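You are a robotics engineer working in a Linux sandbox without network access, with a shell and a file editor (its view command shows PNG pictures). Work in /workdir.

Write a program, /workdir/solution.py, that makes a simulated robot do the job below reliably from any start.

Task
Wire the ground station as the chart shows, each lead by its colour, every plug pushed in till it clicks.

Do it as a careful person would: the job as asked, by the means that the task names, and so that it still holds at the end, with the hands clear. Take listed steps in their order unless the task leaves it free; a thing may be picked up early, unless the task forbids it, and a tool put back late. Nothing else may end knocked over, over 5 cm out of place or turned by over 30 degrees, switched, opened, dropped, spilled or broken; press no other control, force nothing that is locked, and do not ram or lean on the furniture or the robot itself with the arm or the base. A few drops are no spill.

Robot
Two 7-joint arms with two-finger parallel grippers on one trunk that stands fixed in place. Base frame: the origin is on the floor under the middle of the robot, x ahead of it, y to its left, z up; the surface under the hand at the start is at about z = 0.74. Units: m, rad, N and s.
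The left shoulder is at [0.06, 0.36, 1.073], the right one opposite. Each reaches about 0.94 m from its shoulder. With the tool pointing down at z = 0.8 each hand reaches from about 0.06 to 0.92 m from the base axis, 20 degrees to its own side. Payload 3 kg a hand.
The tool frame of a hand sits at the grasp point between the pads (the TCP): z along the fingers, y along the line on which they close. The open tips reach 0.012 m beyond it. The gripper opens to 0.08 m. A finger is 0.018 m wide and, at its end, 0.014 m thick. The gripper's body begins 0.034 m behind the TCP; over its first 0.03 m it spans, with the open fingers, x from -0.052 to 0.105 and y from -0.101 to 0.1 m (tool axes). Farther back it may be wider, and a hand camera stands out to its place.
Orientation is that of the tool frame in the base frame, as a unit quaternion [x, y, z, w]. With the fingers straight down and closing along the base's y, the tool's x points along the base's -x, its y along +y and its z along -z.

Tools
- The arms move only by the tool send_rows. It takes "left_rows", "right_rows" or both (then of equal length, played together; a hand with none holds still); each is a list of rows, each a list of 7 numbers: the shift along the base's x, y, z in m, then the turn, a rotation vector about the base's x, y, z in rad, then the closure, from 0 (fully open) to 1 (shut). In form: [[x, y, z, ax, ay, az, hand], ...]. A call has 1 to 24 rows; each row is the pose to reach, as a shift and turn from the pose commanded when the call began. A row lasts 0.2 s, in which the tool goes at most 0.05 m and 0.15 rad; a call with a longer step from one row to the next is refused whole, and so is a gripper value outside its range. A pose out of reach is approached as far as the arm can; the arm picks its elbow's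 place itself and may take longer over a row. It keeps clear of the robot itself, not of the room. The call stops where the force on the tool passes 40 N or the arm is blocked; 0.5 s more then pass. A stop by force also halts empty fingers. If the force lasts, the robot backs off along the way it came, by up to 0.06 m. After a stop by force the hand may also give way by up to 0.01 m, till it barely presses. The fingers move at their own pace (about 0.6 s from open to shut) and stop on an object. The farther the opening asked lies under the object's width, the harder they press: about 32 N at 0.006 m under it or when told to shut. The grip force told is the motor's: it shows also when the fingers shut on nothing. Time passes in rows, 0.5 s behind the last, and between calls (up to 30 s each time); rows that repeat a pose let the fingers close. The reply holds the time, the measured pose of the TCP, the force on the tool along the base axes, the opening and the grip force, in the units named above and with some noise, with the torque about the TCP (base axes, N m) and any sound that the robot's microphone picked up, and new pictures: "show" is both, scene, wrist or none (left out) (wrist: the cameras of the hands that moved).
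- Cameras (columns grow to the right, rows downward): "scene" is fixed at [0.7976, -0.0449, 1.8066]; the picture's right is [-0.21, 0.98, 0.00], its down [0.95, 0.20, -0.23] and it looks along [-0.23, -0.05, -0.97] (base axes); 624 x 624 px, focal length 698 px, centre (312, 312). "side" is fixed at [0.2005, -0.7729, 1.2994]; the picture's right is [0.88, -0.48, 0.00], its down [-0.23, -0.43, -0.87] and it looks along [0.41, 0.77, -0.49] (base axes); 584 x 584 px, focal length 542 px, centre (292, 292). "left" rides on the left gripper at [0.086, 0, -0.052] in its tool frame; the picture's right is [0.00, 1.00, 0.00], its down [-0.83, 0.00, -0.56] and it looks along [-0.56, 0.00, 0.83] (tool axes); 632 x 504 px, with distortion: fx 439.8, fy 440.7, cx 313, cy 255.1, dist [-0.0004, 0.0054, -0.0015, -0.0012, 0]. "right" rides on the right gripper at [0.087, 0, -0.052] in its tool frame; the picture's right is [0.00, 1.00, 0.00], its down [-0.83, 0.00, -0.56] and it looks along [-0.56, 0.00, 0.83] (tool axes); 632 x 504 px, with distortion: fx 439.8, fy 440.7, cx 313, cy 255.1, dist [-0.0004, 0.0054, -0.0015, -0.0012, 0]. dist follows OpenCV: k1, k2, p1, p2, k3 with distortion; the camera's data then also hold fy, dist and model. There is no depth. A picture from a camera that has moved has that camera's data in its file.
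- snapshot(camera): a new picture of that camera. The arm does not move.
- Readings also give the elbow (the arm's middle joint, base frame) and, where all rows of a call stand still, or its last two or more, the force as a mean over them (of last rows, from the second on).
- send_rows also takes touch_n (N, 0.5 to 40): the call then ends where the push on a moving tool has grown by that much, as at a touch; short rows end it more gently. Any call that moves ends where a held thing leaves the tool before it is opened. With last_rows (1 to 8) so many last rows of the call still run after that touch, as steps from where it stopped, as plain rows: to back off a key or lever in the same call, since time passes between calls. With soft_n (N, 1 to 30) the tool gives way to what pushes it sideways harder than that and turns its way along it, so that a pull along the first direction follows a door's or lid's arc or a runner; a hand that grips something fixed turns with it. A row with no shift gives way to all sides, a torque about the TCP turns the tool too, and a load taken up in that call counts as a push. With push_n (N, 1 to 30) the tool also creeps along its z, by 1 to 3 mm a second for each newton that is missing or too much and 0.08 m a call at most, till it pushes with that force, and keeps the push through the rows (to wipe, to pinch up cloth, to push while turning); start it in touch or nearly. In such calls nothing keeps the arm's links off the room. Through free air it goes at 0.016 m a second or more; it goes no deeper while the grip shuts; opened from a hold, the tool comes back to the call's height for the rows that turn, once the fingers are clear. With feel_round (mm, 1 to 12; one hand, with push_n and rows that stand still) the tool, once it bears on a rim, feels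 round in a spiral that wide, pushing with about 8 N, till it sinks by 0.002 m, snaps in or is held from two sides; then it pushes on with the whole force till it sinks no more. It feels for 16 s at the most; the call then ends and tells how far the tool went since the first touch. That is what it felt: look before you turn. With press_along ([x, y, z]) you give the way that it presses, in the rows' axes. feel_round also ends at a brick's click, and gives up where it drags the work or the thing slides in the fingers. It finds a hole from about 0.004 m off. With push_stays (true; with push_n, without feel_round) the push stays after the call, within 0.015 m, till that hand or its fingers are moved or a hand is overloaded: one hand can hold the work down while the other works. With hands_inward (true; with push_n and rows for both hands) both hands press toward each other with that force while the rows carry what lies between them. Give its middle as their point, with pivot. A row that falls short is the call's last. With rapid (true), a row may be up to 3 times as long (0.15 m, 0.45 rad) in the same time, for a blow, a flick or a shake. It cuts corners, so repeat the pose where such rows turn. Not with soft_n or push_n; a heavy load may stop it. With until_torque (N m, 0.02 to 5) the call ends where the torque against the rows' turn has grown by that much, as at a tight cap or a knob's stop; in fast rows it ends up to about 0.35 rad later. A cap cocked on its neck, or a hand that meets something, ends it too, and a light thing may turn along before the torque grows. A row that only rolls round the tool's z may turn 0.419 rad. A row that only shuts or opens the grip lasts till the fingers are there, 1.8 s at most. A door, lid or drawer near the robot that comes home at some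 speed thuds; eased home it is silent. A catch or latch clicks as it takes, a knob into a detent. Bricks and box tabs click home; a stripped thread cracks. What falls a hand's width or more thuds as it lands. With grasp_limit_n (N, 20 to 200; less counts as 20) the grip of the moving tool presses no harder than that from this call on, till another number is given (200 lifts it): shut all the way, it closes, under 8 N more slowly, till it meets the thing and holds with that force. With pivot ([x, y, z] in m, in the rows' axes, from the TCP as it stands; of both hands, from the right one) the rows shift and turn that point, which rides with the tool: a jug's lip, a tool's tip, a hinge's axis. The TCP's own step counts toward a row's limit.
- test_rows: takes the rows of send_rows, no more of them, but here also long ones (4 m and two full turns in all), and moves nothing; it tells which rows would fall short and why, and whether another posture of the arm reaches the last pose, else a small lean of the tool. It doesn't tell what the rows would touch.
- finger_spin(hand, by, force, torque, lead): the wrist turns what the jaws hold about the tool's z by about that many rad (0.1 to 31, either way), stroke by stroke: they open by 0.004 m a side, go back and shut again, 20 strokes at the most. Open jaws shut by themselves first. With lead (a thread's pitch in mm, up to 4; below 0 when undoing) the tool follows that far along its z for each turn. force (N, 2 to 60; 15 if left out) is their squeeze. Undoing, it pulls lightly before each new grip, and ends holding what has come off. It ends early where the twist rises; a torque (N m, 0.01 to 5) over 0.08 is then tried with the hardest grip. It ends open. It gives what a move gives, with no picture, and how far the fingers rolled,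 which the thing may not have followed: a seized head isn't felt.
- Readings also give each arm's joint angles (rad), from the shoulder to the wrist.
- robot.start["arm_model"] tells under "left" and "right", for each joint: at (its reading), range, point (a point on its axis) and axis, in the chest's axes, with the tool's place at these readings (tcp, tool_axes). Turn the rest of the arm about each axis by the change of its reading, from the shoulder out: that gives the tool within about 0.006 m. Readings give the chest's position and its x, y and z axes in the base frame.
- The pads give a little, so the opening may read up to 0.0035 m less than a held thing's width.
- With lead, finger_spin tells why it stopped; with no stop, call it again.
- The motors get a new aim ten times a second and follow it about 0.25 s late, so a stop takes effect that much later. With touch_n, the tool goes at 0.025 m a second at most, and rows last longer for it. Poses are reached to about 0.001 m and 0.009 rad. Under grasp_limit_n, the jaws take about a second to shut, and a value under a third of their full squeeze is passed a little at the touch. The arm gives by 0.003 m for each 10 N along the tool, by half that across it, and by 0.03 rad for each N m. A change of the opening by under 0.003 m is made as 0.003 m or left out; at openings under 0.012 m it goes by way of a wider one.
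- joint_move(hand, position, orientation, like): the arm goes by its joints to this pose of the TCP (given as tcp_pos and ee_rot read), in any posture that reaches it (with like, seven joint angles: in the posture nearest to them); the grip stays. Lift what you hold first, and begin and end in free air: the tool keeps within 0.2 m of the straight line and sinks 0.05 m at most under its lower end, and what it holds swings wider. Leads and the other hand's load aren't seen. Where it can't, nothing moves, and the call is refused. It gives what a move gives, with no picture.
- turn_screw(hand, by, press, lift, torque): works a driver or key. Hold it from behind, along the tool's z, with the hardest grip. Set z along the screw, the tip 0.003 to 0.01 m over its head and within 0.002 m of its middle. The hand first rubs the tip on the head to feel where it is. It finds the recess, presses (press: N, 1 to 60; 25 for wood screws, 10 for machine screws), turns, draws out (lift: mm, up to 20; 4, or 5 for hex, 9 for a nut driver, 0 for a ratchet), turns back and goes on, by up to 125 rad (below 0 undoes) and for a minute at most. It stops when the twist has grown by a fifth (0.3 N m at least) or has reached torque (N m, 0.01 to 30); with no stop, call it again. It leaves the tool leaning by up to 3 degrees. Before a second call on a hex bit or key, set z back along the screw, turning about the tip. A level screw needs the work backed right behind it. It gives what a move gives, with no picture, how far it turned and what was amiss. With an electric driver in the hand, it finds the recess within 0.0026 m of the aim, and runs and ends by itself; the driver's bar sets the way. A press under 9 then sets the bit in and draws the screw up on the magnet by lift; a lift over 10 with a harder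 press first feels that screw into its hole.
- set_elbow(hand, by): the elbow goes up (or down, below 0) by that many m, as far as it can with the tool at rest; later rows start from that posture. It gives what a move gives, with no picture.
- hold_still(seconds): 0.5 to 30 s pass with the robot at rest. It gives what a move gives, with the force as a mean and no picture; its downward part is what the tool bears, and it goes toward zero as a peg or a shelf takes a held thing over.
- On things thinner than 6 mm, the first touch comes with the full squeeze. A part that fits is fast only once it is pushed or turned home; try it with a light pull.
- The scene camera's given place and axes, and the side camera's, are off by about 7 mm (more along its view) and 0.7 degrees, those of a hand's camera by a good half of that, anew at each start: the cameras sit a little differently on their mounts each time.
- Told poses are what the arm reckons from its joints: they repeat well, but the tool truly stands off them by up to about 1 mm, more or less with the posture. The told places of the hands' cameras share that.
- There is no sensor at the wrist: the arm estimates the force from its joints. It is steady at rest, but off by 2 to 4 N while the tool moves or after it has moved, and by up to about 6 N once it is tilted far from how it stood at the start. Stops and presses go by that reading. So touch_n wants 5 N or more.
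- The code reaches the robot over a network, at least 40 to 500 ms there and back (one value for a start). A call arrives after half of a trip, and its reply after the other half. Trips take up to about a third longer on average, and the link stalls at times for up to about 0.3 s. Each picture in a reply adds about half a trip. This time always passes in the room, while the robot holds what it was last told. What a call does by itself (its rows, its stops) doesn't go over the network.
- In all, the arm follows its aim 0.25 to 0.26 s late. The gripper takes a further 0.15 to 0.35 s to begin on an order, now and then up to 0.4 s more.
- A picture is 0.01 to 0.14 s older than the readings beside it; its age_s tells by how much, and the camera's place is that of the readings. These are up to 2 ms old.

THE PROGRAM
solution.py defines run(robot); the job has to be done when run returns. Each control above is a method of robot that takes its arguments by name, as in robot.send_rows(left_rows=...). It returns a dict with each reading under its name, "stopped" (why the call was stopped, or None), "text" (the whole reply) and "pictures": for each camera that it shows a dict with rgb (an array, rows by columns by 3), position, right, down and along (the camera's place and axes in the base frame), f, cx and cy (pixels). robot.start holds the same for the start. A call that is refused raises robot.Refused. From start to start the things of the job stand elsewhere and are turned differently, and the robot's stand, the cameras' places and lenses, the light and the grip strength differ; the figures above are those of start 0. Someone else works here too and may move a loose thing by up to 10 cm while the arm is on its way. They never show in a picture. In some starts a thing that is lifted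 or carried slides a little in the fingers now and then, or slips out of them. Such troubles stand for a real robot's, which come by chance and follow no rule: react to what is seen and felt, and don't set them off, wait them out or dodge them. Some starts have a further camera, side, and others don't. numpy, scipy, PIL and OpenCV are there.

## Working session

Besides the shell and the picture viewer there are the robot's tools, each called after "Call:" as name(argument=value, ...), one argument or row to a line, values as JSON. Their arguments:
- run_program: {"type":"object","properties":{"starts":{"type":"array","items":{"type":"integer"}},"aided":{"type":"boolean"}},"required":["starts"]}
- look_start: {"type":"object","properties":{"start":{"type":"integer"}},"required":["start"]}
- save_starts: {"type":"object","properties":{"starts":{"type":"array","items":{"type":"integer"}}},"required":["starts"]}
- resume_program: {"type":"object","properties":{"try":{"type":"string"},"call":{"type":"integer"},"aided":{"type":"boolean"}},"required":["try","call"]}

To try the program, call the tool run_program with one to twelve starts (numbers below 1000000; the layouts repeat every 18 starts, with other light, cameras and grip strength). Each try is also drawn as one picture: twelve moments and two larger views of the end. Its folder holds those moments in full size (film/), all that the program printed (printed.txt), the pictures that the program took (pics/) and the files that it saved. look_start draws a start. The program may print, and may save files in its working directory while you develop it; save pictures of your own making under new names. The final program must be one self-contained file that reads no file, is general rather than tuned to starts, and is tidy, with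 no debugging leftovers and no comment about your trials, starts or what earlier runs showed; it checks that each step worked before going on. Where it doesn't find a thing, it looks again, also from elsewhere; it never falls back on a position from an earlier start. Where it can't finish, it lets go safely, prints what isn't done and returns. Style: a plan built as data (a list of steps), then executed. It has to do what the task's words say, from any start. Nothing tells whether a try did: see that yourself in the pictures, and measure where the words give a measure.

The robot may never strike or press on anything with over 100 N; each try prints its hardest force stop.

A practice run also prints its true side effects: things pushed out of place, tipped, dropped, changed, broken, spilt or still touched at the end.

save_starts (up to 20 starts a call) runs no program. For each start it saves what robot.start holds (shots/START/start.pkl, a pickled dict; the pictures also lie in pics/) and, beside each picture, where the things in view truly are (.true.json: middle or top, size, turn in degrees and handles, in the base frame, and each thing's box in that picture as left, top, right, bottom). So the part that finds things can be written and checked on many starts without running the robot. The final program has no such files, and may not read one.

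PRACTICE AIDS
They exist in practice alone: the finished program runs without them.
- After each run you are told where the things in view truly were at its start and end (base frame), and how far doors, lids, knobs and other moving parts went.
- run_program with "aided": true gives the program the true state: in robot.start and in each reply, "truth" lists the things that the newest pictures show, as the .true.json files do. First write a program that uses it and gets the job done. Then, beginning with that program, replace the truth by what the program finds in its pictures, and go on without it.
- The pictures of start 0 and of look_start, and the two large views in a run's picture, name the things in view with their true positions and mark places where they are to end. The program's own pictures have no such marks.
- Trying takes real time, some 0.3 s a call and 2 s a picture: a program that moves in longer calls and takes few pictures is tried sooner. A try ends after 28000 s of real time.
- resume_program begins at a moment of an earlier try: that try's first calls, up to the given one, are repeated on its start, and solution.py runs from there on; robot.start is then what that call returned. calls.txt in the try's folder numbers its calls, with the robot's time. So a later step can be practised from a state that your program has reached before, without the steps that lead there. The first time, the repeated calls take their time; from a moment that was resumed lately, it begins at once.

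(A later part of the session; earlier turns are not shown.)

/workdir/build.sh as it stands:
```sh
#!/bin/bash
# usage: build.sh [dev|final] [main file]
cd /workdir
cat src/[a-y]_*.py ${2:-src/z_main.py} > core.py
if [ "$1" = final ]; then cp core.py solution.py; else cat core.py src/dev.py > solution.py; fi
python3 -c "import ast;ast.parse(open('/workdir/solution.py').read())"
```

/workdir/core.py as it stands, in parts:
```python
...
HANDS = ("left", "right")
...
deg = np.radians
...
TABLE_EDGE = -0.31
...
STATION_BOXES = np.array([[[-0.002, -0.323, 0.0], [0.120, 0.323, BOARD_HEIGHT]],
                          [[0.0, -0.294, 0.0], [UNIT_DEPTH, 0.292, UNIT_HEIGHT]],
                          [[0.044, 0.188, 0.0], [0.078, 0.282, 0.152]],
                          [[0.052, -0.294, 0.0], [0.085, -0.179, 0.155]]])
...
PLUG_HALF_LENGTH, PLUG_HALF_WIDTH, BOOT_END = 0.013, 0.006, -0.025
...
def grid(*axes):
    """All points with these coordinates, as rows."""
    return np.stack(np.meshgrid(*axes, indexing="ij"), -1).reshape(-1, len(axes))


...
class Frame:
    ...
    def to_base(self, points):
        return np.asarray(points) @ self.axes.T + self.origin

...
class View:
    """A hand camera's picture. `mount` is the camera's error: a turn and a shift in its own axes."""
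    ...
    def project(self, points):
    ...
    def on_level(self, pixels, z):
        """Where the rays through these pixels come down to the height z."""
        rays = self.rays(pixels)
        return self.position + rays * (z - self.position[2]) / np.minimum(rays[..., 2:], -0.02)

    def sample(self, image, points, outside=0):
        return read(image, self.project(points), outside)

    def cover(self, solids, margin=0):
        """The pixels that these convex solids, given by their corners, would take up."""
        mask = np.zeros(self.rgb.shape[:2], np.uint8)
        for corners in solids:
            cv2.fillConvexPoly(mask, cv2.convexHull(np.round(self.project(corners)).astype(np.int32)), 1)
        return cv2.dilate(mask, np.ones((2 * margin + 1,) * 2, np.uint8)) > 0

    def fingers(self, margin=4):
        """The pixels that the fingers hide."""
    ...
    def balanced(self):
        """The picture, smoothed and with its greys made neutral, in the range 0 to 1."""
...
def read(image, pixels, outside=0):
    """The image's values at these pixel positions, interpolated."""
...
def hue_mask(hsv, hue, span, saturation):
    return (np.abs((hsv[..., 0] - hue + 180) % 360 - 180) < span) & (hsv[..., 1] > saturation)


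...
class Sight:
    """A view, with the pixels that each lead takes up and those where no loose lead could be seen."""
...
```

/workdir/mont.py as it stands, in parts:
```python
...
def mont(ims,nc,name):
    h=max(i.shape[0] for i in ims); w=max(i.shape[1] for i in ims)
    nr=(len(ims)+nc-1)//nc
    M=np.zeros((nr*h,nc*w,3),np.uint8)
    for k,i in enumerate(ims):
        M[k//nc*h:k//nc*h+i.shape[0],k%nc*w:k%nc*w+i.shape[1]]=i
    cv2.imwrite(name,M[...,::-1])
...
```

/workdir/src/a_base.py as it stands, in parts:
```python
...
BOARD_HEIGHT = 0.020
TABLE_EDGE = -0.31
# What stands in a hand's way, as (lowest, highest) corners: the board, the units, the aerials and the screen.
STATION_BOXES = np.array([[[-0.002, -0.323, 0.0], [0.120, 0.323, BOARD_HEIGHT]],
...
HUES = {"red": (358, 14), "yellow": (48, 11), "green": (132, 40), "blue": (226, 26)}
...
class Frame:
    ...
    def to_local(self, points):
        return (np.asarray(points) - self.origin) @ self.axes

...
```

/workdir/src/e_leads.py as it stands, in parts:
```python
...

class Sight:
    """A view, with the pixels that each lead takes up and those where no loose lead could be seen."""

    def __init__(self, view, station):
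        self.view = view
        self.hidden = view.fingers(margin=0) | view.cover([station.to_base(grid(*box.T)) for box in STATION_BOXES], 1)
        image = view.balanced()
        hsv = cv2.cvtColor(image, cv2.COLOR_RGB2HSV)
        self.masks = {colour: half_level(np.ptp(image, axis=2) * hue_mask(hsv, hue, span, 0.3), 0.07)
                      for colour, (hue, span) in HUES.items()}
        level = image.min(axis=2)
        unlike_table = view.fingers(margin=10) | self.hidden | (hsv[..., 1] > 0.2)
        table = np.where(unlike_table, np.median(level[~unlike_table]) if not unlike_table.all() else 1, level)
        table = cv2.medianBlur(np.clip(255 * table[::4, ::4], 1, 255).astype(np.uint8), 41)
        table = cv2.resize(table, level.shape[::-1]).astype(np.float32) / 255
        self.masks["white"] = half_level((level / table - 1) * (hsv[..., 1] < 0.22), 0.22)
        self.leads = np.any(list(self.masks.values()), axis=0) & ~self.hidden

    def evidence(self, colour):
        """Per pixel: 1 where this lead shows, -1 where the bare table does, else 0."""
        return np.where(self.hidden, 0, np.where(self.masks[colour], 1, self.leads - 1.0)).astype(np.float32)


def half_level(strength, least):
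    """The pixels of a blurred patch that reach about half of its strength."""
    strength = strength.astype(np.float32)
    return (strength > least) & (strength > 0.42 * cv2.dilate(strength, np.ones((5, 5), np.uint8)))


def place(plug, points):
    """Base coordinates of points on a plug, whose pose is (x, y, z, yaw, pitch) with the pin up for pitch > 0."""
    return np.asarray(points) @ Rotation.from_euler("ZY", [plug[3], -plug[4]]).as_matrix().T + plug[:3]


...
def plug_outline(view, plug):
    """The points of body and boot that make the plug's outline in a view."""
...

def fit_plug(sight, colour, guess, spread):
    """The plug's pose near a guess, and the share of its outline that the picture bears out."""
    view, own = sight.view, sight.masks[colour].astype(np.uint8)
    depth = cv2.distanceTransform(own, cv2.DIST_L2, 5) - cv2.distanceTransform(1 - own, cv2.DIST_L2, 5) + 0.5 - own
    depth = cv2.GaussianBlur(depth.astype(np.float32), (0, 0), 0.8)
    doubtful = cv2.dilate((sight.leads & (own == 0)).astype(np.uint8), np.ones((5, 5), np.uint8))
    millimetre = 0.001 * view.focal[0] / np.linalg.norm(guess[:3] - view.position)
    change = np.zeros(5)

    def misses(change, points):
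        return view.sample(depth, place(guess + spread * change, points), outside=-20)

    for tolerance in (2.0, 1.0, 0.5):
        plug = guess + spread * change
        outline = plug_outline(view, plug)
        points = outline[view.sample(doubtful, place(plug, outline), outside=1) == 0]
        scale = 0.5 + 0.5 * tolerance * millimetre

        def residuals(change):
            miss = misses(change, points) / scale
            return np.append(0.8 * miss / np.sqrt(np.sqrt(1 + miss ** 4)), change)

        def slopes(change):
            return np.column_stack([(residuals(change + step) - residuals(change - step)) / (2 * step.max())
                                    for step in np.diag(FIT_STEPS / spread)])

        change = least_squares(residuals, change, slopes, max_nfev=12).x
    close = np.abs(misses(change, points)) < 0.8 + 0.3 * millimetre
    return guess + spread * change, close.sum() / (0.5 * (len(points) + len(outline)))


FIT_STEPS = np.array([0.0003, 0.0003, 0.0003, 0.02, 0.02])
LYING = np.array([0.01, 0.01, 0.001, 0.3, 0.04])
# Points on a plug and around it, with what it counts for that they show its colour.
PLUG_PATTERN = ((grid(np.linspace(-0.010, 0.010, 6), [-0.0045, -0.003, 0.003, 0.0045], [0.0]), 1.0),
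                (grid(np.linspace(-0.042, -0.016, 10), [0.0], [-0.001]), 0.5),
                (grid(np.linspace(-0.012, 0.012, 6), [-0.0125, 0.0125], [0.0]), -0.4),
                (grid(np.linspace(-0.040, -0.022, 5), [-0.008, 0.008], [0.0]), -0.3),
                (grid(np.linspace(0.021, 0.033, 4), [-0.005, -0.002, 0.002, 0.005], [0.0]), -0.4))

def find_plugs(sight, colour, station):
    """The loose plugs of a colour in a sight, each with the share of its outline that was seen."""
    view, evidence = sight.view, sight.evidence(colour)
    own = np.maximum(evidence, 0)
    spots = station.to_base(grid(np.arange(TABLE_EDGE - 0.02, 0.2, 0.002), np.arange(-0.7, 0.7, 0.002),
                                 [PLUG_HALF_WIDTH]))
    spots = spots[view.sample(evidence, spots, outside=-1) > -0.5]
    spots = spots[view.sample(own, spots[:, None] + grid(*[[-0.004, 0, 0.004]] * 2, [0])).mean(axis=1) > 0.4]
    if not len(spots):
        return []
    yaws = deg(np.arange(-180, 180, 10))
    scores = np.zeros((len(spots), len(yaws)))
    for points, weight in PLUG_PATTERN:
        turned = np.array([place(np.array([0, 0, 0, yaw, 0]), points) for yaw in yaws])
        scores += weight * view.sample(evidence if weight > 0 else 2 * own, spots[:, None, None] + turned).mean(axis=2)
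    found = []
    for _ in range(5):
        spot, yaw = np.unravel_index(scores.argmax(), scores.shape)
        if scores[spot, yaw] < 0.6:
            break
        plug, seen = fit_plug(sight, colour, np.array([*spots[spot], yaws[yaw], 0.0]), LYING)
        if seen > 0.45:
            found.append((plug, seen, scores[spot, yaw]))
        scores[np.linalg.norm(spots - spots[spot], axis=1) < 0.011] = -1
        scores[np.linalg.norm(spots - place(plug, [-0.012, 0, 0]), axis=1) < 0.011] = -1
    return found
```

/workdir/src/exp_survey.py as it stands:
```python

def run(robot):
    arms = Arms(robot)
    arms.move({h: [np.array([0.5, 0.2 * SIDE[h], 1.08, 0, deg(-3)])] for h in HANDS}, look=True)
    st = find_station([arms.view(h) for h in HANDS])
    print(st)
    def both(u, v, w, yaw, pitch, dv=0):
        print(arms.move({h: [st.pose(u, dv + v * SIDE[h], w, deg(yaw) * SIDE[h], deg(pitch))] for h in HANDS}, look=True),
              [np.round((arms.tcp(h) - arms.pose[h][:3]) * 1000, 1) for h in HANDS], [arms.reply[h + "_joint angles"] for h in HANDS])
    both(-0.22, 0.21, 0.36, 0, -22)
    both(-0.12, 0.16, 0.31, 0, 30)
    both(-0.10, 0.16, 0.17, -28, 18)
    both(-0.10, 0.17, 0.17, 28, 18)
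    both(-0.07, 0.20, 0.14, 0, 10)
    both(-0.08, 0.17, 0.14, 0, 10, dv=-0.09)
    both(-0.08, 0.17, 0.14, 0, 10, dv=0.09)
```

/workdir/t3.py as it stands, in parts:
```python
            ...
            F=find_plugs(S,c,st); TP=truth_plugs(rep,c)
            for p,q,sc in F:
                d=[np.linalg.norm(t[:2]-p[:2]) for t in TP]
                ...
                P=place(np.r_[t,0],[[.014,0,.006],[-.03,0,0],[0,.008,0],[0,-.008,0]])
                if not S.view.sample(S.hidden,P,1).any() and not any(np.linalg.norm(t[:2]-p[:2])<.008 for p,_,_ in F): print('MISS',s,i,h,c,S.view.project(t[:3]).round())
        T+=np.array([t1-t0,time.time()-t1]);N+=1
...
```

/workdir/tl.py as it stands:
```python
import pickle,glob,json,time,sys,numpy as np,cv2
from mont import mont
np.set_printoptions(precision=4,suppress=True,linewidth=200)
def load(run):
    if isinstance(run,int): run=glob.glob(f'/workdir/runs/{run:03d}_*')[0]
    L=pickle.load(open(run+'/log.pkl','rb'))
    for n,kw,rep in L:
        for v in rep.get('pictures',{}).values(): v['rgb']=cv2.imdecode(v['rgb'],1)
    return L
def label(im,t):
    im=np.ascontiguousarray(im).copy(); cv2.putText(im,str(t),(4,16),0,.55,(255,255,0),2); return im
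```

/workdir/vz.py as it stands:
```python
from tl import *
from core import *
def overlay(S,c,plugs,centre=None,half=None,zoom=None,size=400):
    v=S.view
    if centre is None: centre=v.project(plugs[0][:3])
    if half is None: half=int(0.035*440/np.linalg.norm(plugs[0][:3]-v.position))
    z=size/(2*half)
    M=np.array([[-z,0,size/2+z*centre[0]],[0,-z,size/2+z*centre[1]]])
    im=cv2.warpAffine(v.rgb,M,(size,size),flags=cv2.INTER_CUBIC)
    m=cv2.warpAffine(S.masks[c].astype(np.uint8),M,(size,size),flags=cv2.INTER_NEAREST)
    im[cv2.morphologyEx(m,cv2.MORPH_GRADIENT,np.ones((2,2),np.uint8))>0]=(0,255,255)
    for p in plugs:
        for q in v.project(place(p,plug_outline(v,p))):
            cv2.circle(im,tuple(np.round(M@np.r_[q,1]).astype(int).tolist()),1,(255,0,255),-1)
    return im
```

View /workdir/v/w.png

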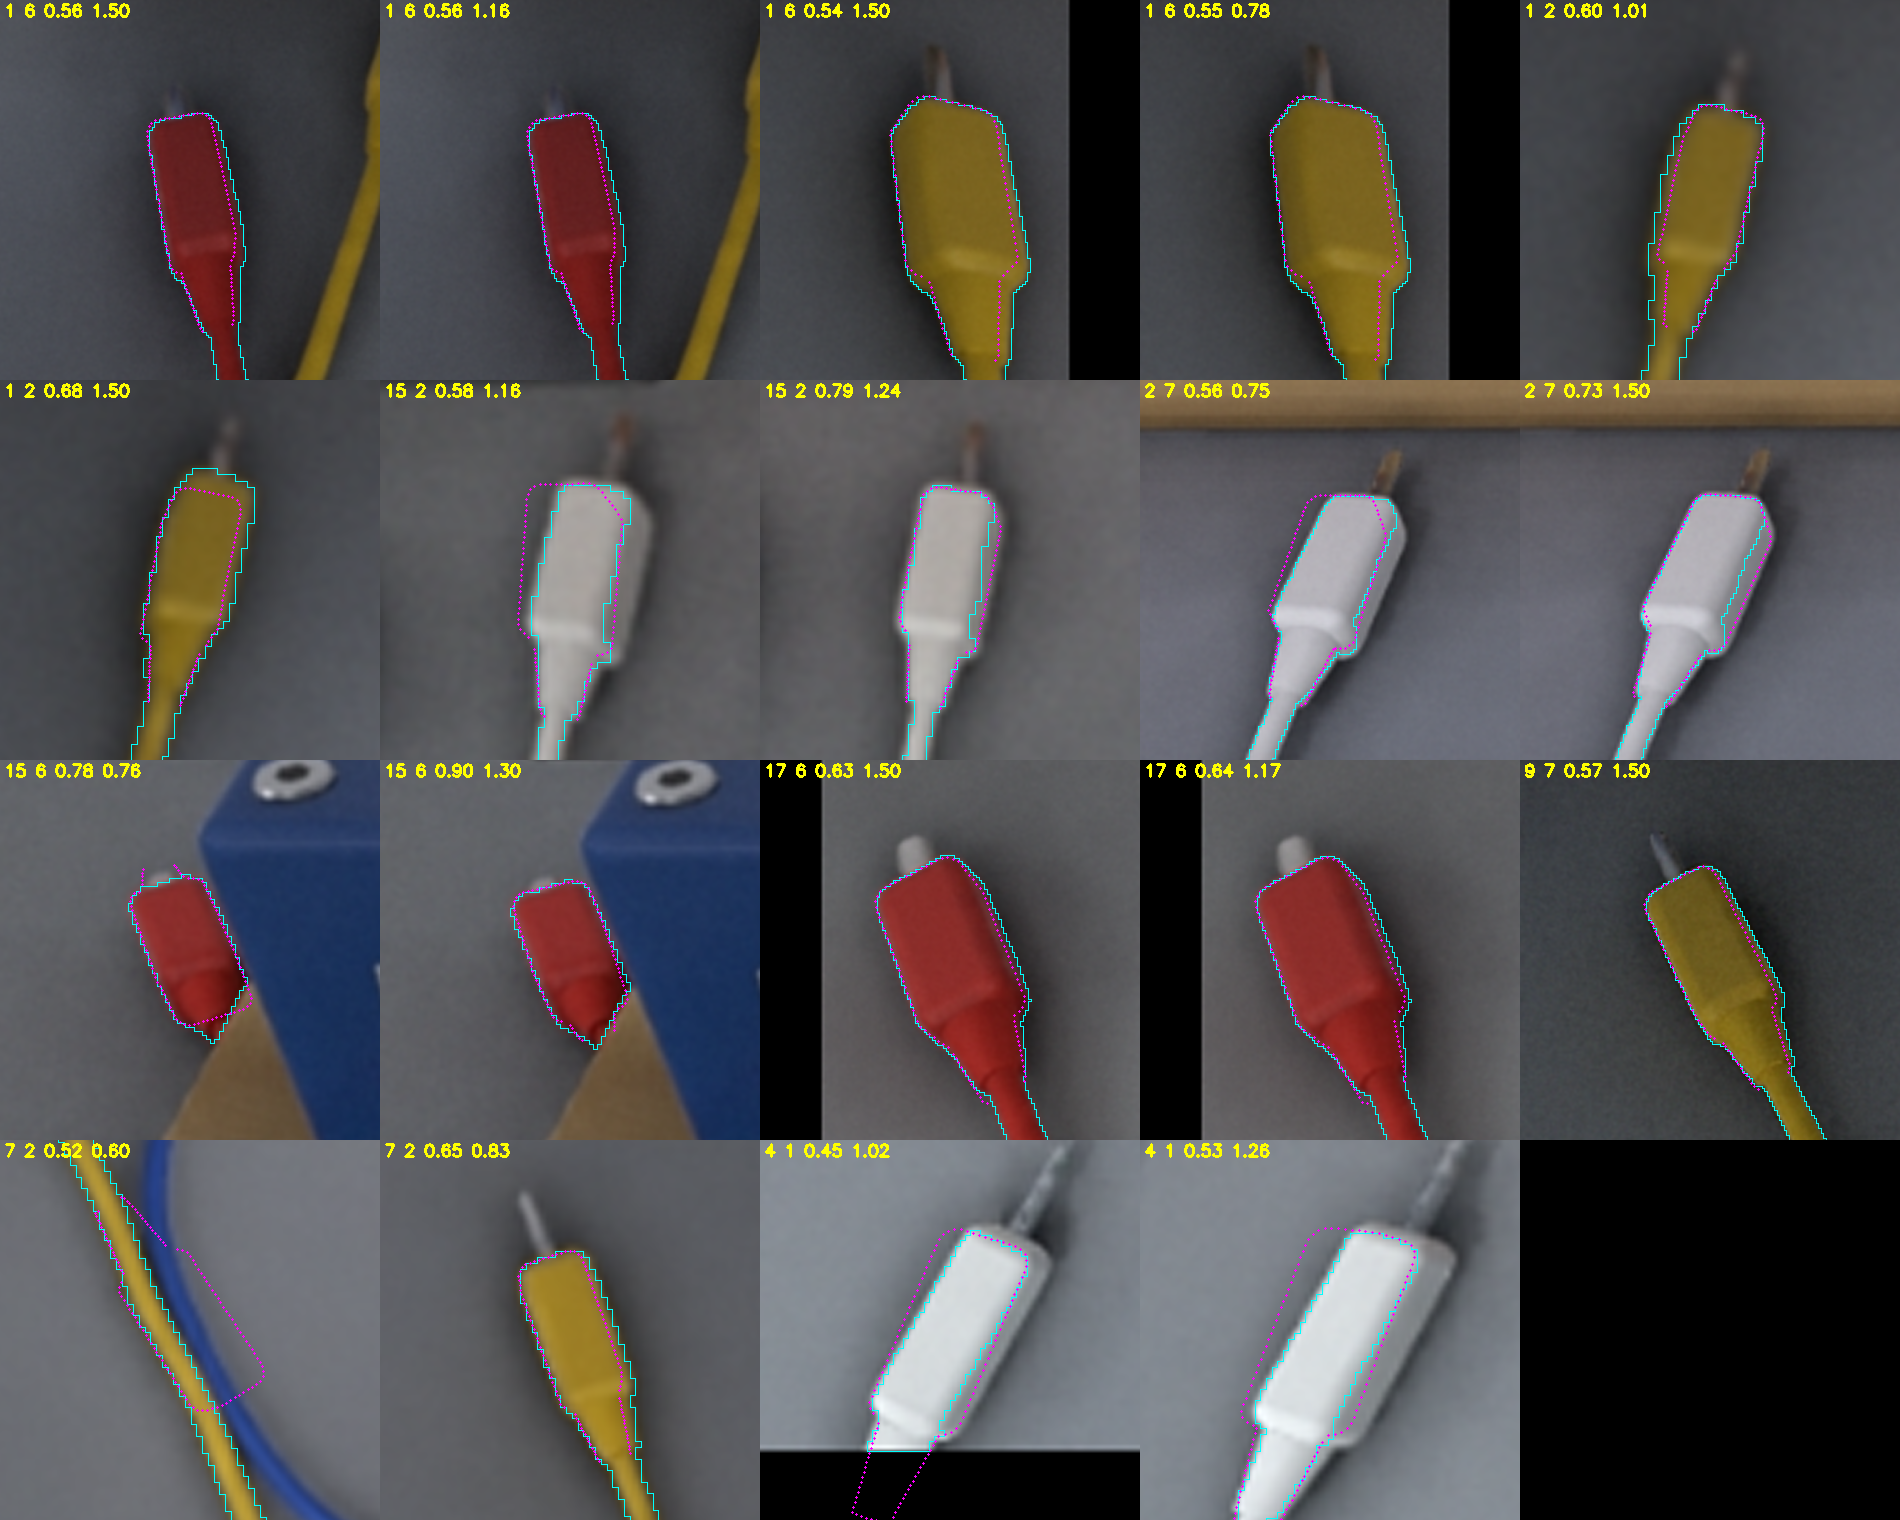

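```bash
cd /workdir && python3 - <<'E'
p='src/e_leads.py'; s=open(p).read()
s=s.replace("view.fingers(margin=0) |","view.fingers(margin=2) |")
s=s.replace("(strength > 0.42 * cv2.dilate(strength, np.ones((5, 5), np.uint8)))","(strength > share * cv2.dilate(strength, np.ones((7, 7), np.uint8)))")
s=s.replace("def half_level(strength, least):","def half_level(strength, least, share):")
s=s.replace("hue_mask(hsv, hue, span, 0.3), 0.07)","hue_mask(hsv, hue, span, 0.3), 0.07, 0.5)")
s=s.replace("(hsv[..., 1] < 0.22), 0.22)","(hsv[..., 1] < 0.22), 0.18, 0.3)")
a=s.index("def fit_plug"); b=s.index("LYING =")
s=s[:a]+'''def fit_plug(sight, colour, guess, spread):
    """The plug's pose near a guess, and the share of its outline that the picture bears out."""
    view, own = sight.view, sight.masks[colour].astype(np.uint8)
    depth = cv2.distanceTransform(own, cv2.DIST_L2, 5) - cv2.distanceTransform(1 - own, cv2.DIST_L2, 5) + 0.5 - own
    depth = cv2.GaussianBlur(depth.astype(np.float32), (0, 0), 0.8)
    doubtful = cv2.dilate((sight.leads & (own == 0)).astype(np.uint8), np.ones((5, 5), np.uint8))
    millimetre = 0.001 * view.focal[0] / np.linalg.norm(guess[:3] - view.position)
    # The sixth unknown is the width that blur adds to the outline.
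    steps = np.diag(np.append(np.array([0.0003, 0.0003, 0.0003, 0.02, 0.02]) / spread, 1.0))
    change = np.zeros(6)

    def misses(change):
        return view.sample(depth, place(guess + spread * change[:5], points), outside=-20) - 0.3 * change[5]

    def residuals(change):
        miss = misses(change) / (0.5 + tolerance * millimetre)
        return np.append(0.8 * np.sign(miss) * np.sqrt(np.log1p(miss ** 2)), change)

    def slopes(change):
        return np.column_stack([(residuals(change + step) - residuals(change - step)) / (2 * step.max())
                                for step in steps])

    for tolerance in (1.5, 0.6, 0.2):
        plug = guess + spread * change[:5]
        outline = plug_outline(view, plug)
        points = outline[view.sample(doubtful, place(plug, outline), outside=1) == 0]
        if len(points) < 20:
            return plug, 0.0
        change = least_squares(residuals, change, slopes, max_nfev=10).x
    close = np.abs(misses(change)) < 0.8 + 0.3 * millimetre
    return guess + spread * change[:5], close.sum() / (0.5 * (len(points) + len(outline)))


'''+s[b:]
a=s.index("def find_plugs")
s=s[:a]+'''def find_plugs(sight, colour, station):
    """The loose plugs of a colour in a sight, each with a measure of how sure it is."""
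    view, evidence = sight.view, sight.evidence(colour)
    own = np.maximum(evidence, 0)
    spots = grid(np.arange(TABLE_EDGE - 0.02, 0.12, 0.002), np.arange(-0.7, 0.7, 0.002), [PLUG_HALF_WIDTH])
    spots = station.to_base(spots[(spots[:, 0] < 0) | (np.abs(spots[:, 1]) > STATION_BOXES[0, 1, 1])])
    spots = spots[view.sample(evidence, spots, outside=-1) > -0.5]
    if len(spots):
        spots = spots[view.sample(own, spots[:, None] + grid(*[[-0.004, 0, 0.004]] * 2, [0])).mean(axis=1) > 0.4]
    if not len(spots):
        return []
    yaws = deg(np.arange(-180, 180, 10))
    scores = np.zeros((len(spots), len(yaws)))
    for points, weight in PLUG_PATTERN:
        turned = np.array([place(np.array([0, 0, 0, yaw, 0]), points) for yaw in yaws])
        scores += weight * view.sample(evidence if weight > 0 else 2 * own, spots[:, None, None] + turned).mean(axis=2)
    found = []
    while scores.max() > 0.6 and len(found) < 5:
        spot, yaw = np.unravel_index(scores.argmax(), scores.shape)
        plug, seen = fit_plug(sight, colour, np.array([*spots[spot], yaws[yaw], 0.0]), LYING)
        found.append((plug, seen * scores.max() / 1.5))
        for along in (0.004, -0.006, -0.016):
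            scores[np.linalg.norm(spots - place(plug, [along, 0, 0]), axis=1) < 0.009] = -1
        scores[np.linalg.norm(spots - spots[spot], axis=1) < 0.006] = -1
    return distinct([(plug, sure) for plug, sure in found if sure > 0.3])


def distinct(found):
    """The surest of each group of findings that lie in one place, the surest first."""
    kept = []
    for plug, sure in sorted(found, key=lambda finding: -finding[1]):
        if all(np.linalg.norm(plug[:2] - other[:2]) > 0.011 for other, _ in kept):
            kept.append((plug, sure))
    return kept
'''
open(p,'w').write(s)
s=open('t3.py').read()
s=s.replace("for p,q,sc in F:","for p,q in F:\n                sc=0").replace("for p,_,_ in F","for p,_ in F").replace("q<.65","q<.45")
open('t3.py','w').write(s)
E
./build.sh dev src/exp_survey.py; python3 t3.py
```

```text
odd 1 2 left white [ 2.    0.2  -2.67 -0.67 -3.4   1.86  0.4   0.  ] [  1. 329.]
FP 1 2 left white [0.0112 0.5569 0.0059] 0.36 0 [620. 426.]
FP 1 6 left white [0.0737 0.3449 0.0059] 0.36 0 [525. 330.]
odd 2 1 right blue [ 1.   -0.05  0.48  0.03  3.83 -0.04  0.43  0.  ] [623. 168.]
odd 2 2 right green [ 2.   -0.59 -0.62  0.05 -0.7   0.03  0.35  0.  ] [344. 281.]
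FP 2 6 left white [0.0914 0.3551 0.0058] 0.37 0 [534. 344.]
odd 2 7 right green [ 7.    0.2   0.28  0.12  0.35 -0.11  0.43  0.  ] [315.  30.]
odd 3 1 left white [ 1.   -1.39 -6.23  0.21 -8.83  0.96  0.36  0.  ] [  5. 280.]
FP 3 6 left white [0.085  0.3492 0.0058] 0.67 0 [545. 342.]
odd 3 7 right white [ 7.    1.    2.19 -1.9   1.33 -1.93  0.34  0.  ] [613. 172.]
FP 4 2 left blue [-0.0498 -0.0444  0.0057] 0.36 0 [ 70. 374.]
odd 4 6 left yellow [ 6.   -0.35  0.62  0.19 -0.27 -0.14  0.44  0.  ] [30. 28.]
FP 4 6 left white [0.0721 0.3465 0.0062] 0.34 0 [528. 327.]
FP 7 1 right white [ 0.1185 -0.6037  0.0063] 0.43 0 [ 10. 337.]
odd 7 2 left white [ 2.    0.72 -2.54  0.24 -4.54  1.15  0.43  0.  ] [  1. 342.]
odd 7 2 right yellow [ 2.   -1.98  0.82 -0.41 -1.8   0.62  0.43  0.  ] [631. 324.]
odd 7 6 left yellow [ 6.    0.38 -1.29  0.64  0.38 -0.24  0.35  0.  ] [107.  20.]
FP 7 6 left white [0.0928 0.3554 0.006 ] 0.31 0 [531. 351.]
odd 7 6 right green [ 6.    0.55  0.25 -0.77 -0.54  0.31  0.35  0.  ] [405.  19.]
FP 9 1 right white [ 0.1429 -0.6029  0.0068] 0.36 0 [ 17. 351.]
odd 9 6 left red [ 6.    1.14  1.94 -1.11  7.8  -2.84  0.38  0.  ] [614. 244.]
FP 9 6 left white [0.0943 0.3568 0.0063] 0.37 0 [545. 351.]
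odd 10 1 right yellow [ 1.    1.75 -0.97 -0.99  5.55  0.13  0.32  0.  ] [627. 104.]
FP 10 6 left white [0.111  0.3726 0.0055] 0.34 0 [554. 366.]
odd 13 2 left white [ 2.   -4.71 -1.12 -0.55 -5.82 -1.01  0.31  0.  ] [  1. 389.]
FP 13 6 left white [0.101  0.3638 0.0057] 0.37 0 [554. 356.]
FP 15 6 left white [0.1034 0.3708 0.0056] 0.35 0 [555. 356.]
odd 15 7 right green [ 7.    0.36 -0.05 -0.64  0.84 -0.45  0.33  0.  ] [92. 14.]
odd 17 1 right blue [ 1.   -1.41  0.94  0.22  0.6   0.6   0.3   0.  ] [446.   8.]
FP 17 2 left white [-0.3348  0.1028  0.0061] 0.36 0 [196. 101.]
odd 17 7 left yellow [ 7.   -1.21 -0.27 -0.26  0.36 -0.32  0.32  0.  ] [596.  17.]
1 122 mean [-0.78  0.2  -0.25  0.16 -0.    0.92  0.  ] sd [0.78 1.13 0.44 1.4  0.52 0.14 0.  ] min [-3.3  -6.23 -2.25 -8.83 -1.24  0.3   0.  ]
2 135 mean [-1.27  0.04 -0.27 -0.12  0.13  0.92  0.  ] sd [1.02 1.19 0.4  1.15 0.59 0.14 0.  ] min [-6.65 -2.72 -1.71 -7.3  -1.95  0.31  0.  ]
6 50 mean [-0.25  0.16  0.14  0.09 -0.04  0.84  0.  ] sd [0.72 0.74 0.54 1.22 0.94 0.18 0.  ] min [-1.87 -1.5  -1.38 -2.02 -3.59  0.35  0.  ]
7 54 mean [-0.27  0.27  0.09  0.15  0.05  0.85  0.  ] sd [0.59 0.63 0.58 0.56 0.68 0.19 0.  ] min [-1.48 -1.33 -1.9  -1.45 -1.93  0.32  0.  ]
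[0.1426 0.4176]
```

```bash
cd /workdir && cat > m4.py <<'E'
from vz import *
D=pickle.load(open('cal.pkl','rb'))
ims=[]
for s,i,h,c,px in [(3,6,'left','white',(545,342)),(1,2,'left','white',(620,426)),(4,2,'left','blue',(70,374)),(2,2,'right','green',(344,281)),(7,1,'right','white',(10,337)),(17,2,'left','white',(196,101))]:
    L=load(f'runs/005_start{s}'); st=D[s,h][1]; S=Sight(View(L[i][2],h,D[s,h][0]),st)
    F=find_plugs(S,c,st); p,q=min(F,key=lambda t:np.linalg.norm(S.view.project(t[0][:3])-px))
    ims.append(label(overlay(S,c,[p],size=500,half=70),f'{s} {i} {q:.2f}'))
mont(ims,3,'v/w.png')
E
python3 m4.py
```

```text
(no output)
```

View /workdir/v/w.png

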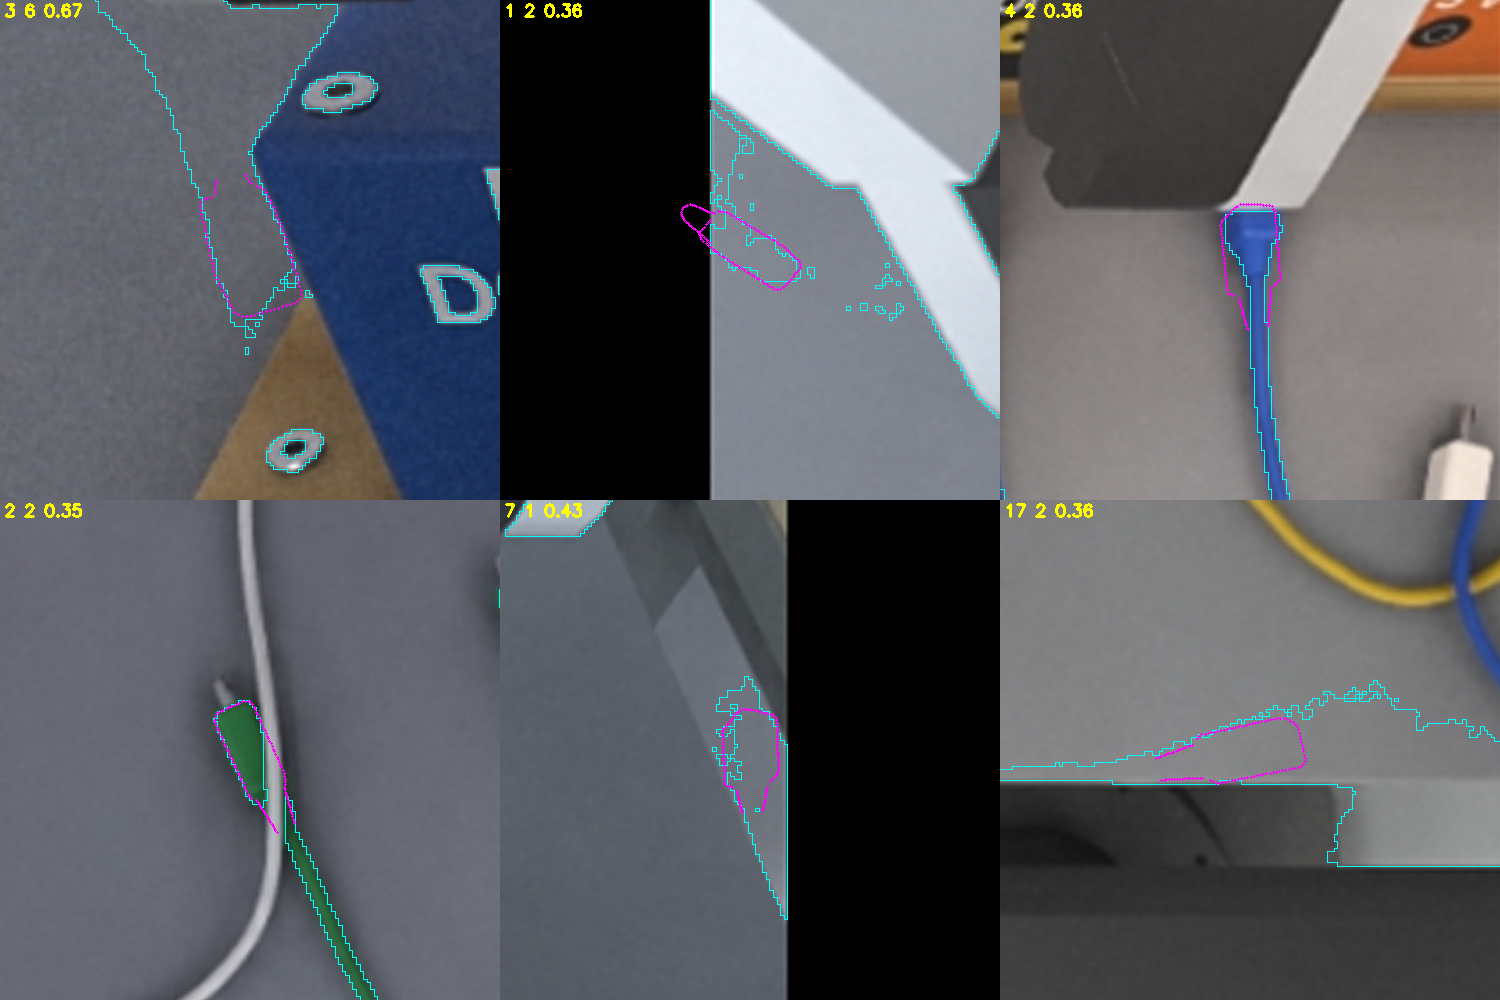

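```bash
cd /workdir && cat > m4.py <<'E'
from vz import *
D=pickle.load(open('cal.pkl','rb'))
ims=[]
for s in [1,2,3,4,7,9,10,13,15,17]:
    L=load(f'runs/005_start{s}')
    us=np.arange(0.3,-0.42,-0.002); vs=np.arange(0.85,-0.85,-0.002)
    out=np.zeros((len(us),len(vs),3),np.float32)
    for i in (3,4,5,1,2):
      for h in HANDS:
        st=D[s,h][1]; v=View(L[i][2],h,D[s,h][0])
        P=st.to_base(grid(us,vs,[0])).reshape(len(us),-1,3)
        ok=(v.sample(v.fingers(),P,1)==0)&(((P-v.position)@v.axes)[...,2]>0.05)
        out[ok]=v.sample(v.rgb,P)[ok]
    im=out.astype(np.uint8)
    for u in (-.31,): cv2.line(im,(0,int((0.3-u)/.002)),(60,int((0.3-u)/.002)),(255,0,0))
    for vv in (-.6,.6): cv2.line(im,(int((0.85-vv)/.002),0),(int((0.85-vv)/.002),40),(255,0,0))
    ims.append(label(im,f'{s} {st.origin.round(3)} {np.degrees(st.yaw):.1f}'))
mont(ims,2,'v/w.png')
E
python3 m4.py
```

```text
(no output)
```

View /workdir/v/w.png

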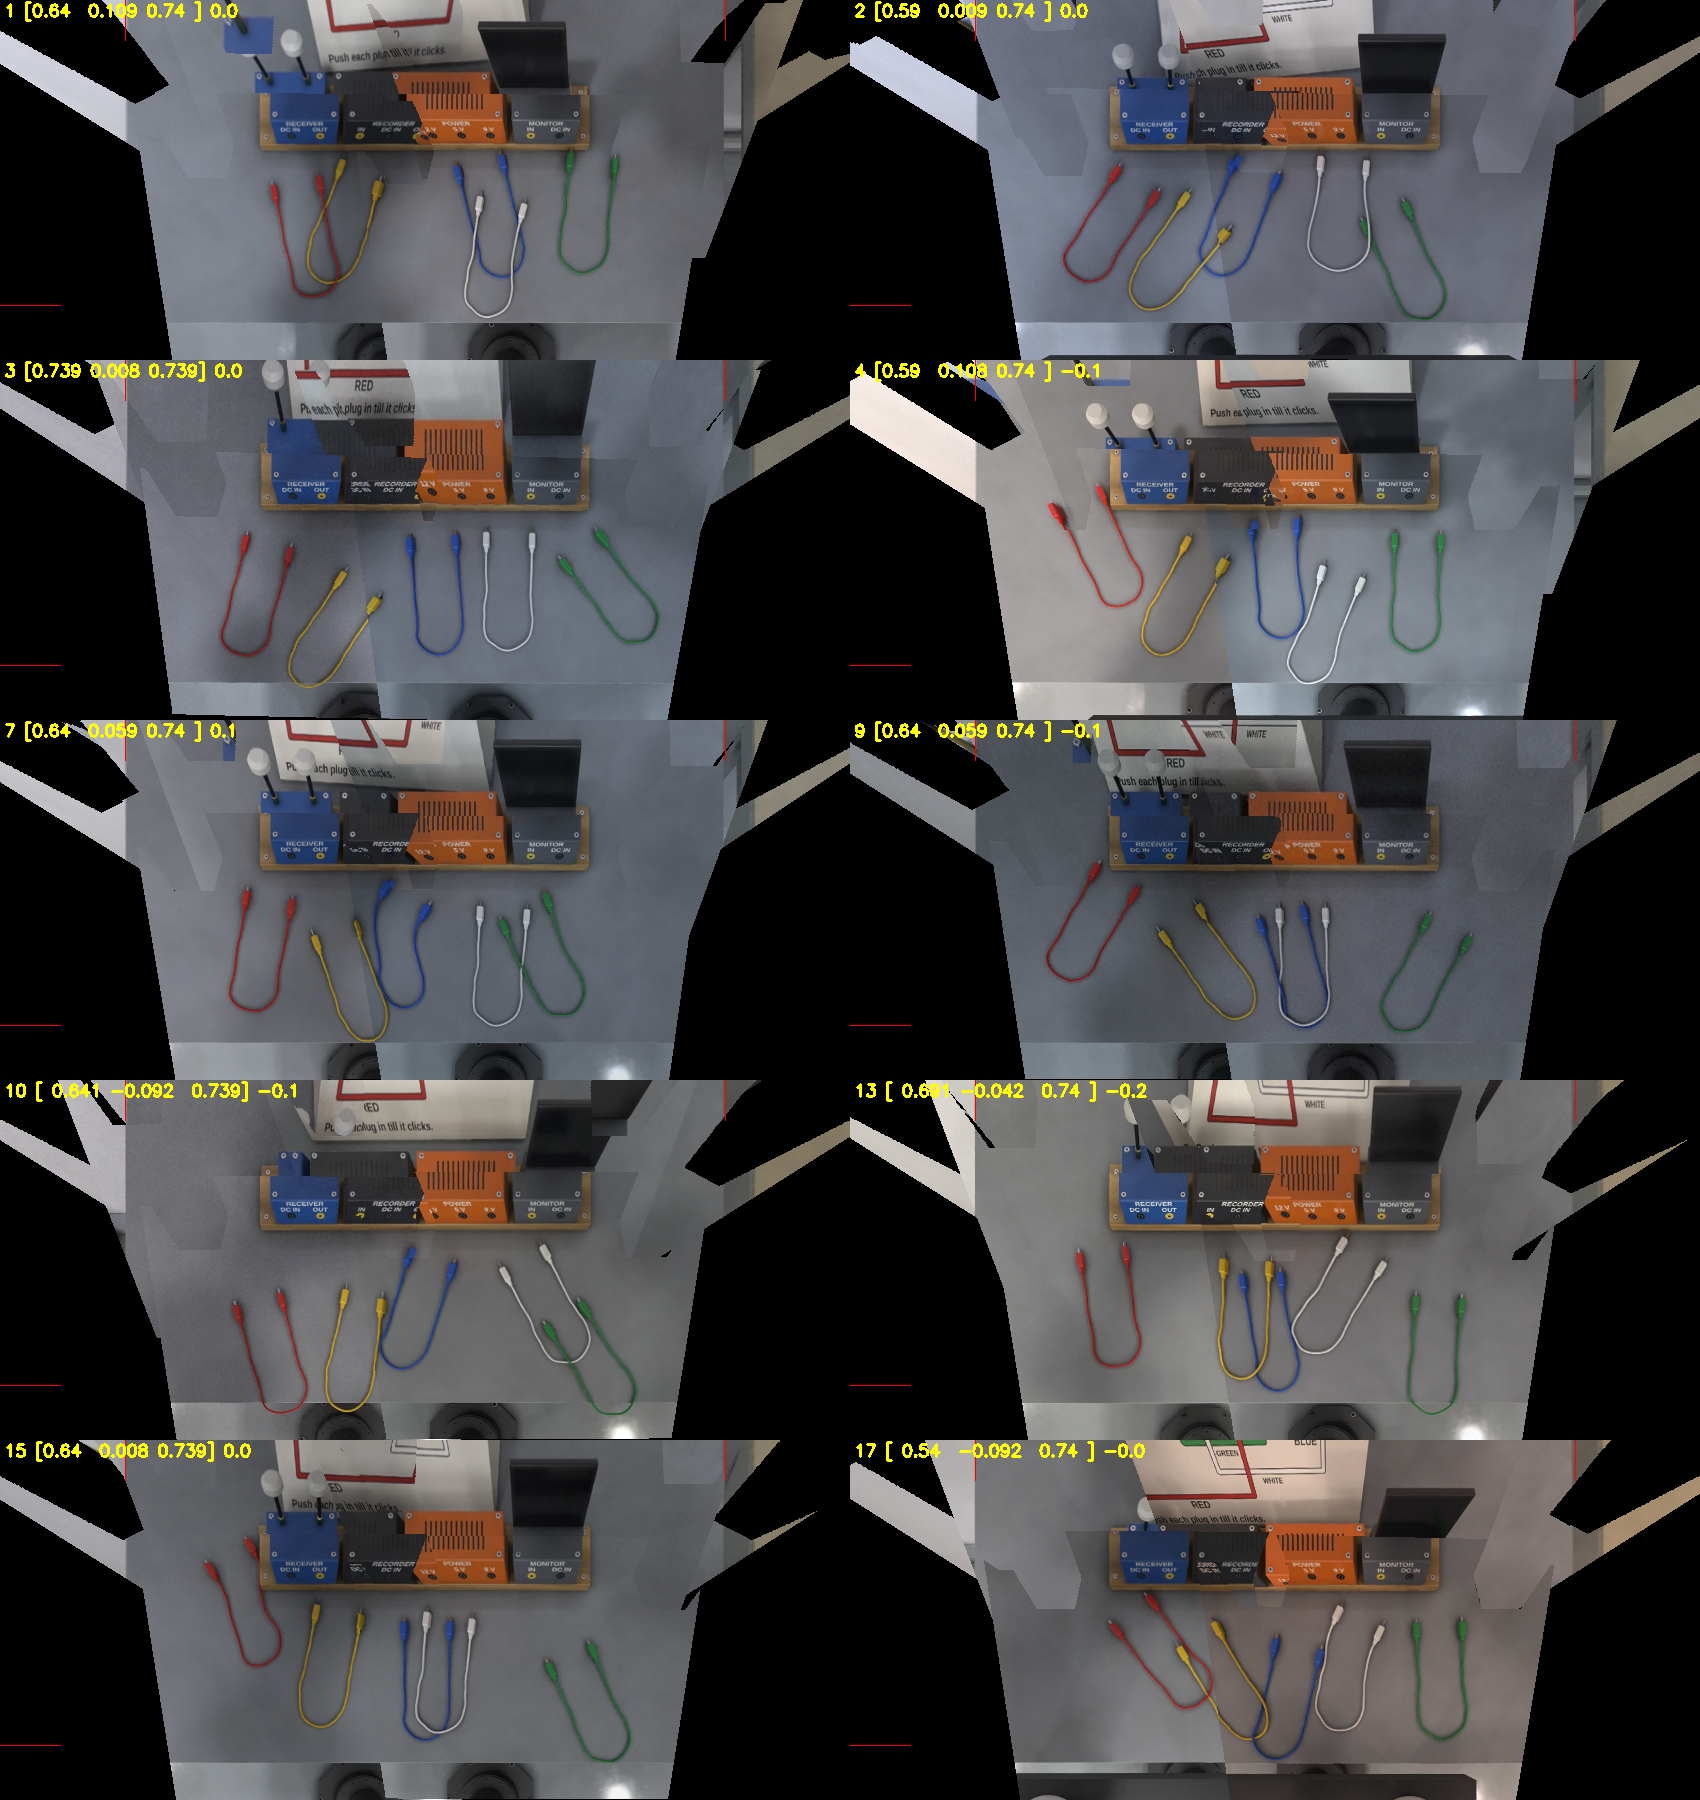

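```bash
cd /workdir && python3 - <<'E'
p='src/a_base.py'; s=open(p).read()
s=s.replace("TABLE_EDGE = -0.31\n","# The part of the table where leads may lie, as (lowest, highest) corners in u and v.\nTABLE = np.array([[-0.340, -0.590], [0.120, 0.590]])\n")
open(p,'w').write(s)
p='src/e_leads.py'; s=open(p).read()
a=s.index("class Sight"); b=s.index("    def evidence")
s=s[:a]+'''class Sight:
    """A view, with the pixels that each lead takes up and those where no loose lead could be seen."""

    def __init__(self, view, station):
        self.view = view
        image = view.balanced()
        hsv = cv2.cvtColor(image, cv2.COLOR_RGB2HSV)
        pixels = np.stack(np.meshgrid(*map(np.arange, image.shape[1::-1])), -1)
        spots = station.to_local(view.on_level(pixels, station.origin[2]))[..., :2]
        self.hidden = (view.fingers(margin=2) | ((spots < TABLE[0]) | (spots > TABLE[1])).any(axis=2)
                       | view.cover([station.to_base(grid(*box.T)) for box in STATION_BOXES], margin=1))
        self.masks = {colour: half_level(np.ptp(image, axis=2) * hue_mask(hsv, hue, span, 0.3), 0.07, 0.5)
                      for colour, (hue, span) in HUES.items()}
        level, pale = image.min(axis=2), hsv[..., 1] < 0.22
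        table = backdrop(level, pale & ~self.hidden & ~view.fingers(margin=10))
        self.masks["white"] = half_level((level / table - 1) * pale, 0.18, 0.3)
        self.leads = np.any(list(self.masks.values()), axis=0) & ~self.hidden

'''+s[b:]
s=s.replace('''def half_level(''','''def backdrop(level, usable):
    """The usual level around each pixel, from the usable pixels alone."""
    small, weight = level[::4, ::4], usable[::4, ::4].astype(np.float32) + 1e-4
    filling = cv2.GaussianBlur(small * weight, (0, 0), 10) / cv2.GaussianBlur(weight, (0, 0), 10)
    median = cv2.medianBlur(np.clip(255 * np.where(weight > 0.5, small, filling), 1, 255).astype(np.uint8), 41)
    return cv2.resize(median.astype(np.float32) / 255, level.shape[::-1])


def half_level(''',1)
s=s.replace("grid(np.arange(TABLE_EDGE - 0.02, 0.12, 0.002), np.arange(-0.7, 0.7, 0.002), [PLUG_HALF_WIDTH])","grid(*[np.arange(*ends, 0.002) for ends in TABLE.T], [PLUG_HALF_WIDTH])")
open(p,'w').write(s)
E
./build.sh dev src/exp_survey.py; python3 t3.py | grep -v odd
```

```text
FP 4 2 left blue [-0.0498 -0.0444  0.0057] 0.36 0 [ 70. 374.]
1 123 mean [-0.76  0.21 -0.25  0.23  0.    0.92  0.  ] sd [0.76 1.05 0.44 1.15 0.51 0.14 0.  ] min [-3.3  -3.72 -2.25 -2.32 -1.13  0.3   0.  ]
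2 135 mean [-1.26  0.05 -0.27 -0.09  0.09  0.93  0.  ] sd [0.99 1.16 0.41 0.98 0.54 0.13 0.  ] min [-6.65 -2.68 -1.76 -6.56 -1.95  0.35  0.  ]
6 50 mean [-0.26  0.14  0.16  0.06 -0.03  0.84  0.  ] sd [0.7  0.73 0.54 1.24 0.93 0.18 0.  ] min [-1.87 -1.53 -1.38 -2.11 -3.69  0.35  0.  ]
7 54 mean [-0.27  0.26  0.11  0.13  0.07  0.85  0.  ] sd [0.58 0.6  0.54 0.56 0.67 0.19 0.  ] min [-1.48 -1.33 -1.45 -1.45 -1.93  0.32  0.  ]
[0.1776 0.3932]
```

```bash
cd /workdir && python3 - <<'E'
import pickle,numpy as np
for s in (0,5,11):
    d=pickle.load(open(f'shots/{s}/start.pkl','rb'))
    print([k for k in d]); print(d['chest position'],d['left_tcp_pos'],d['right_tcp_pos'],d['left_ee_rot'])
    if s==0:
        for h in ('left','right'): print(h,d['arm_model'][h])
E
```

```text
['stopped', 'text', 'time_s', 'left_tcp_pos', 'left_ee_rot', 'left_force', 'left_moment', 'left_width', 'left_finger_force', 'left_joint angles', 'left_elbow', 'right_tcp_pos', 'right_ee_rot', 'right_force', 'right_moment', 'right_width', 'right_finger_force', 'right_joint angles', 'right_elbow', 'chest position', 'chest axes', 'pictures', 'arm_model']
[-0.0001, -0.0, 1.0732] [0.6784, 0.168, 1.1143] [0.6014, -0.2703, 1.094] [0.0, 1.0, 0.0, 0.0]
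left {'at': [0.22009, 0.28641, 0.09407, 1.5776, -0.02775, 1.2788, 0.31887], 'range': [[-2.86234, 2.86234], [-1.72788, 1.72788], [-2.86234, 2.86234], [0.10472, 3.03687], [-2.86234, 2.86234], [-0.57596, 3.12414], [-3.64774, 2.07694]], 'point': [[0.06, 0.36, 0.0], [0.06, 0.36, 0.0], [0.1471, 0.3405, 0.3031], [0.2223, 0.3157, 0.2799], [0.5948, 0.1953, 0.2483], [0.5948, 0.1953, 0.2483], [0.6784, 0.1678, 0.1413]], 'axis': [[0.0, 0.0, -1.0], [0.2184, 0.9759, 0.0], [-0.2757, 0.0617, -0.9593], [0.3054, 0.9519, -0.0265], [-0.9095, 0.2998, 0.2879], [0.3131, 0.9497, -0.0001], [0.0, 0.0001, 1.0]], 'slides': [False, False, False, False, False, False, False], 'tcp': [0.6784, 0.1678, 0.0413], 'tool_axes': [[-1.0, -0.0005, 0.0], [-0.0005, 1.0, -0.0001], [0.0, -0.0001, -1.0]]}
right {'at': [0.09739, -0.01344, 0.06685, 2.02441, 0.0007, 1.13132, 0.16493], 'range': [[-2.86234, 2.86234], [-1.72788, 1.72788], [-2.86234, 2.86234], [0.10472, 3.03687], [-2.86234, 2.86234], [-0.57596, 3.12414], [-3.64774, 2.07694]], 'point': [[0.06, -0.36, 0.0], [0.06, -0.36, 0.0], [0.0558, -0.3604, 0.316], [0.1372, -0.3469, 0.3171], [0.5146, -0.2845, 0.2281], [0.5146, -0.2845, 0.2281], [0.6013, -0.2701, 0.121]], 'axis': [[0.0, 0.0, 1.0], [-0.0972, 0.9953, 0.0], [-0.0134, -0.0013, 0.9999], [-0.1635, 0.9865, -0.0009], [0.8926, 0.1475, -0.4261], [-0.1632, 0.9866, -0.0002], [-0.0006, -0.0003, -1.0]], 'slides': [False, False, False, False, False, False, False], 'tcp': [0.6013, -0.2702, 0.021], 'tool_axes': [[-1.0, 0.001, 0.0006], [0.001, 1.0, -0.0003], [-0.0006, -0.0003, -1.0]]}
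['stopped', 'text', 'time_s', 'left_tcp_pos', 'left_ee_rot', 'left_force', 'left_moment', 'left_width', 'left_finger_force', 'left_joint angles', 'left_elbow', 'right_tcp_pos', 'right_ee_rot', 'right_force', 'right_moment', 'right_width', 'right_finger_force', 'right_joint angles', 'right_elbow', 'chest position', 'chest axes', 'pictures', 'arm_model']
[0.0, 0.0, 1.073] [0.5835, 0.1959, 1.0907] [0.5658, -0.2278, 1.0643] [0.0, 1.0, 0.0, 0.0]
['stopped', 'text', 'time_s', 'left_tcp_pos', 'left_ee_rot', 'left_force', 'left_moment', 'left_width', 'left_finger_force', 'left_joint angles', 'left_elbow', 'right_tcp_pos', 'right_ee_rot', 'right_force', 'right_moment', 'right_width', 'right_finger_force', 'right_joint angles', 'right_elbow', 'chest position', 'chest axes', 'pictures', 'arm_model']
[-0.0001, -0.0001, 1.0729] [0.6496, 0.2132, 1.0351] [0.4913, -0.2561, 1.064] [0.001, 1.0, 0.0, -0.001]
```

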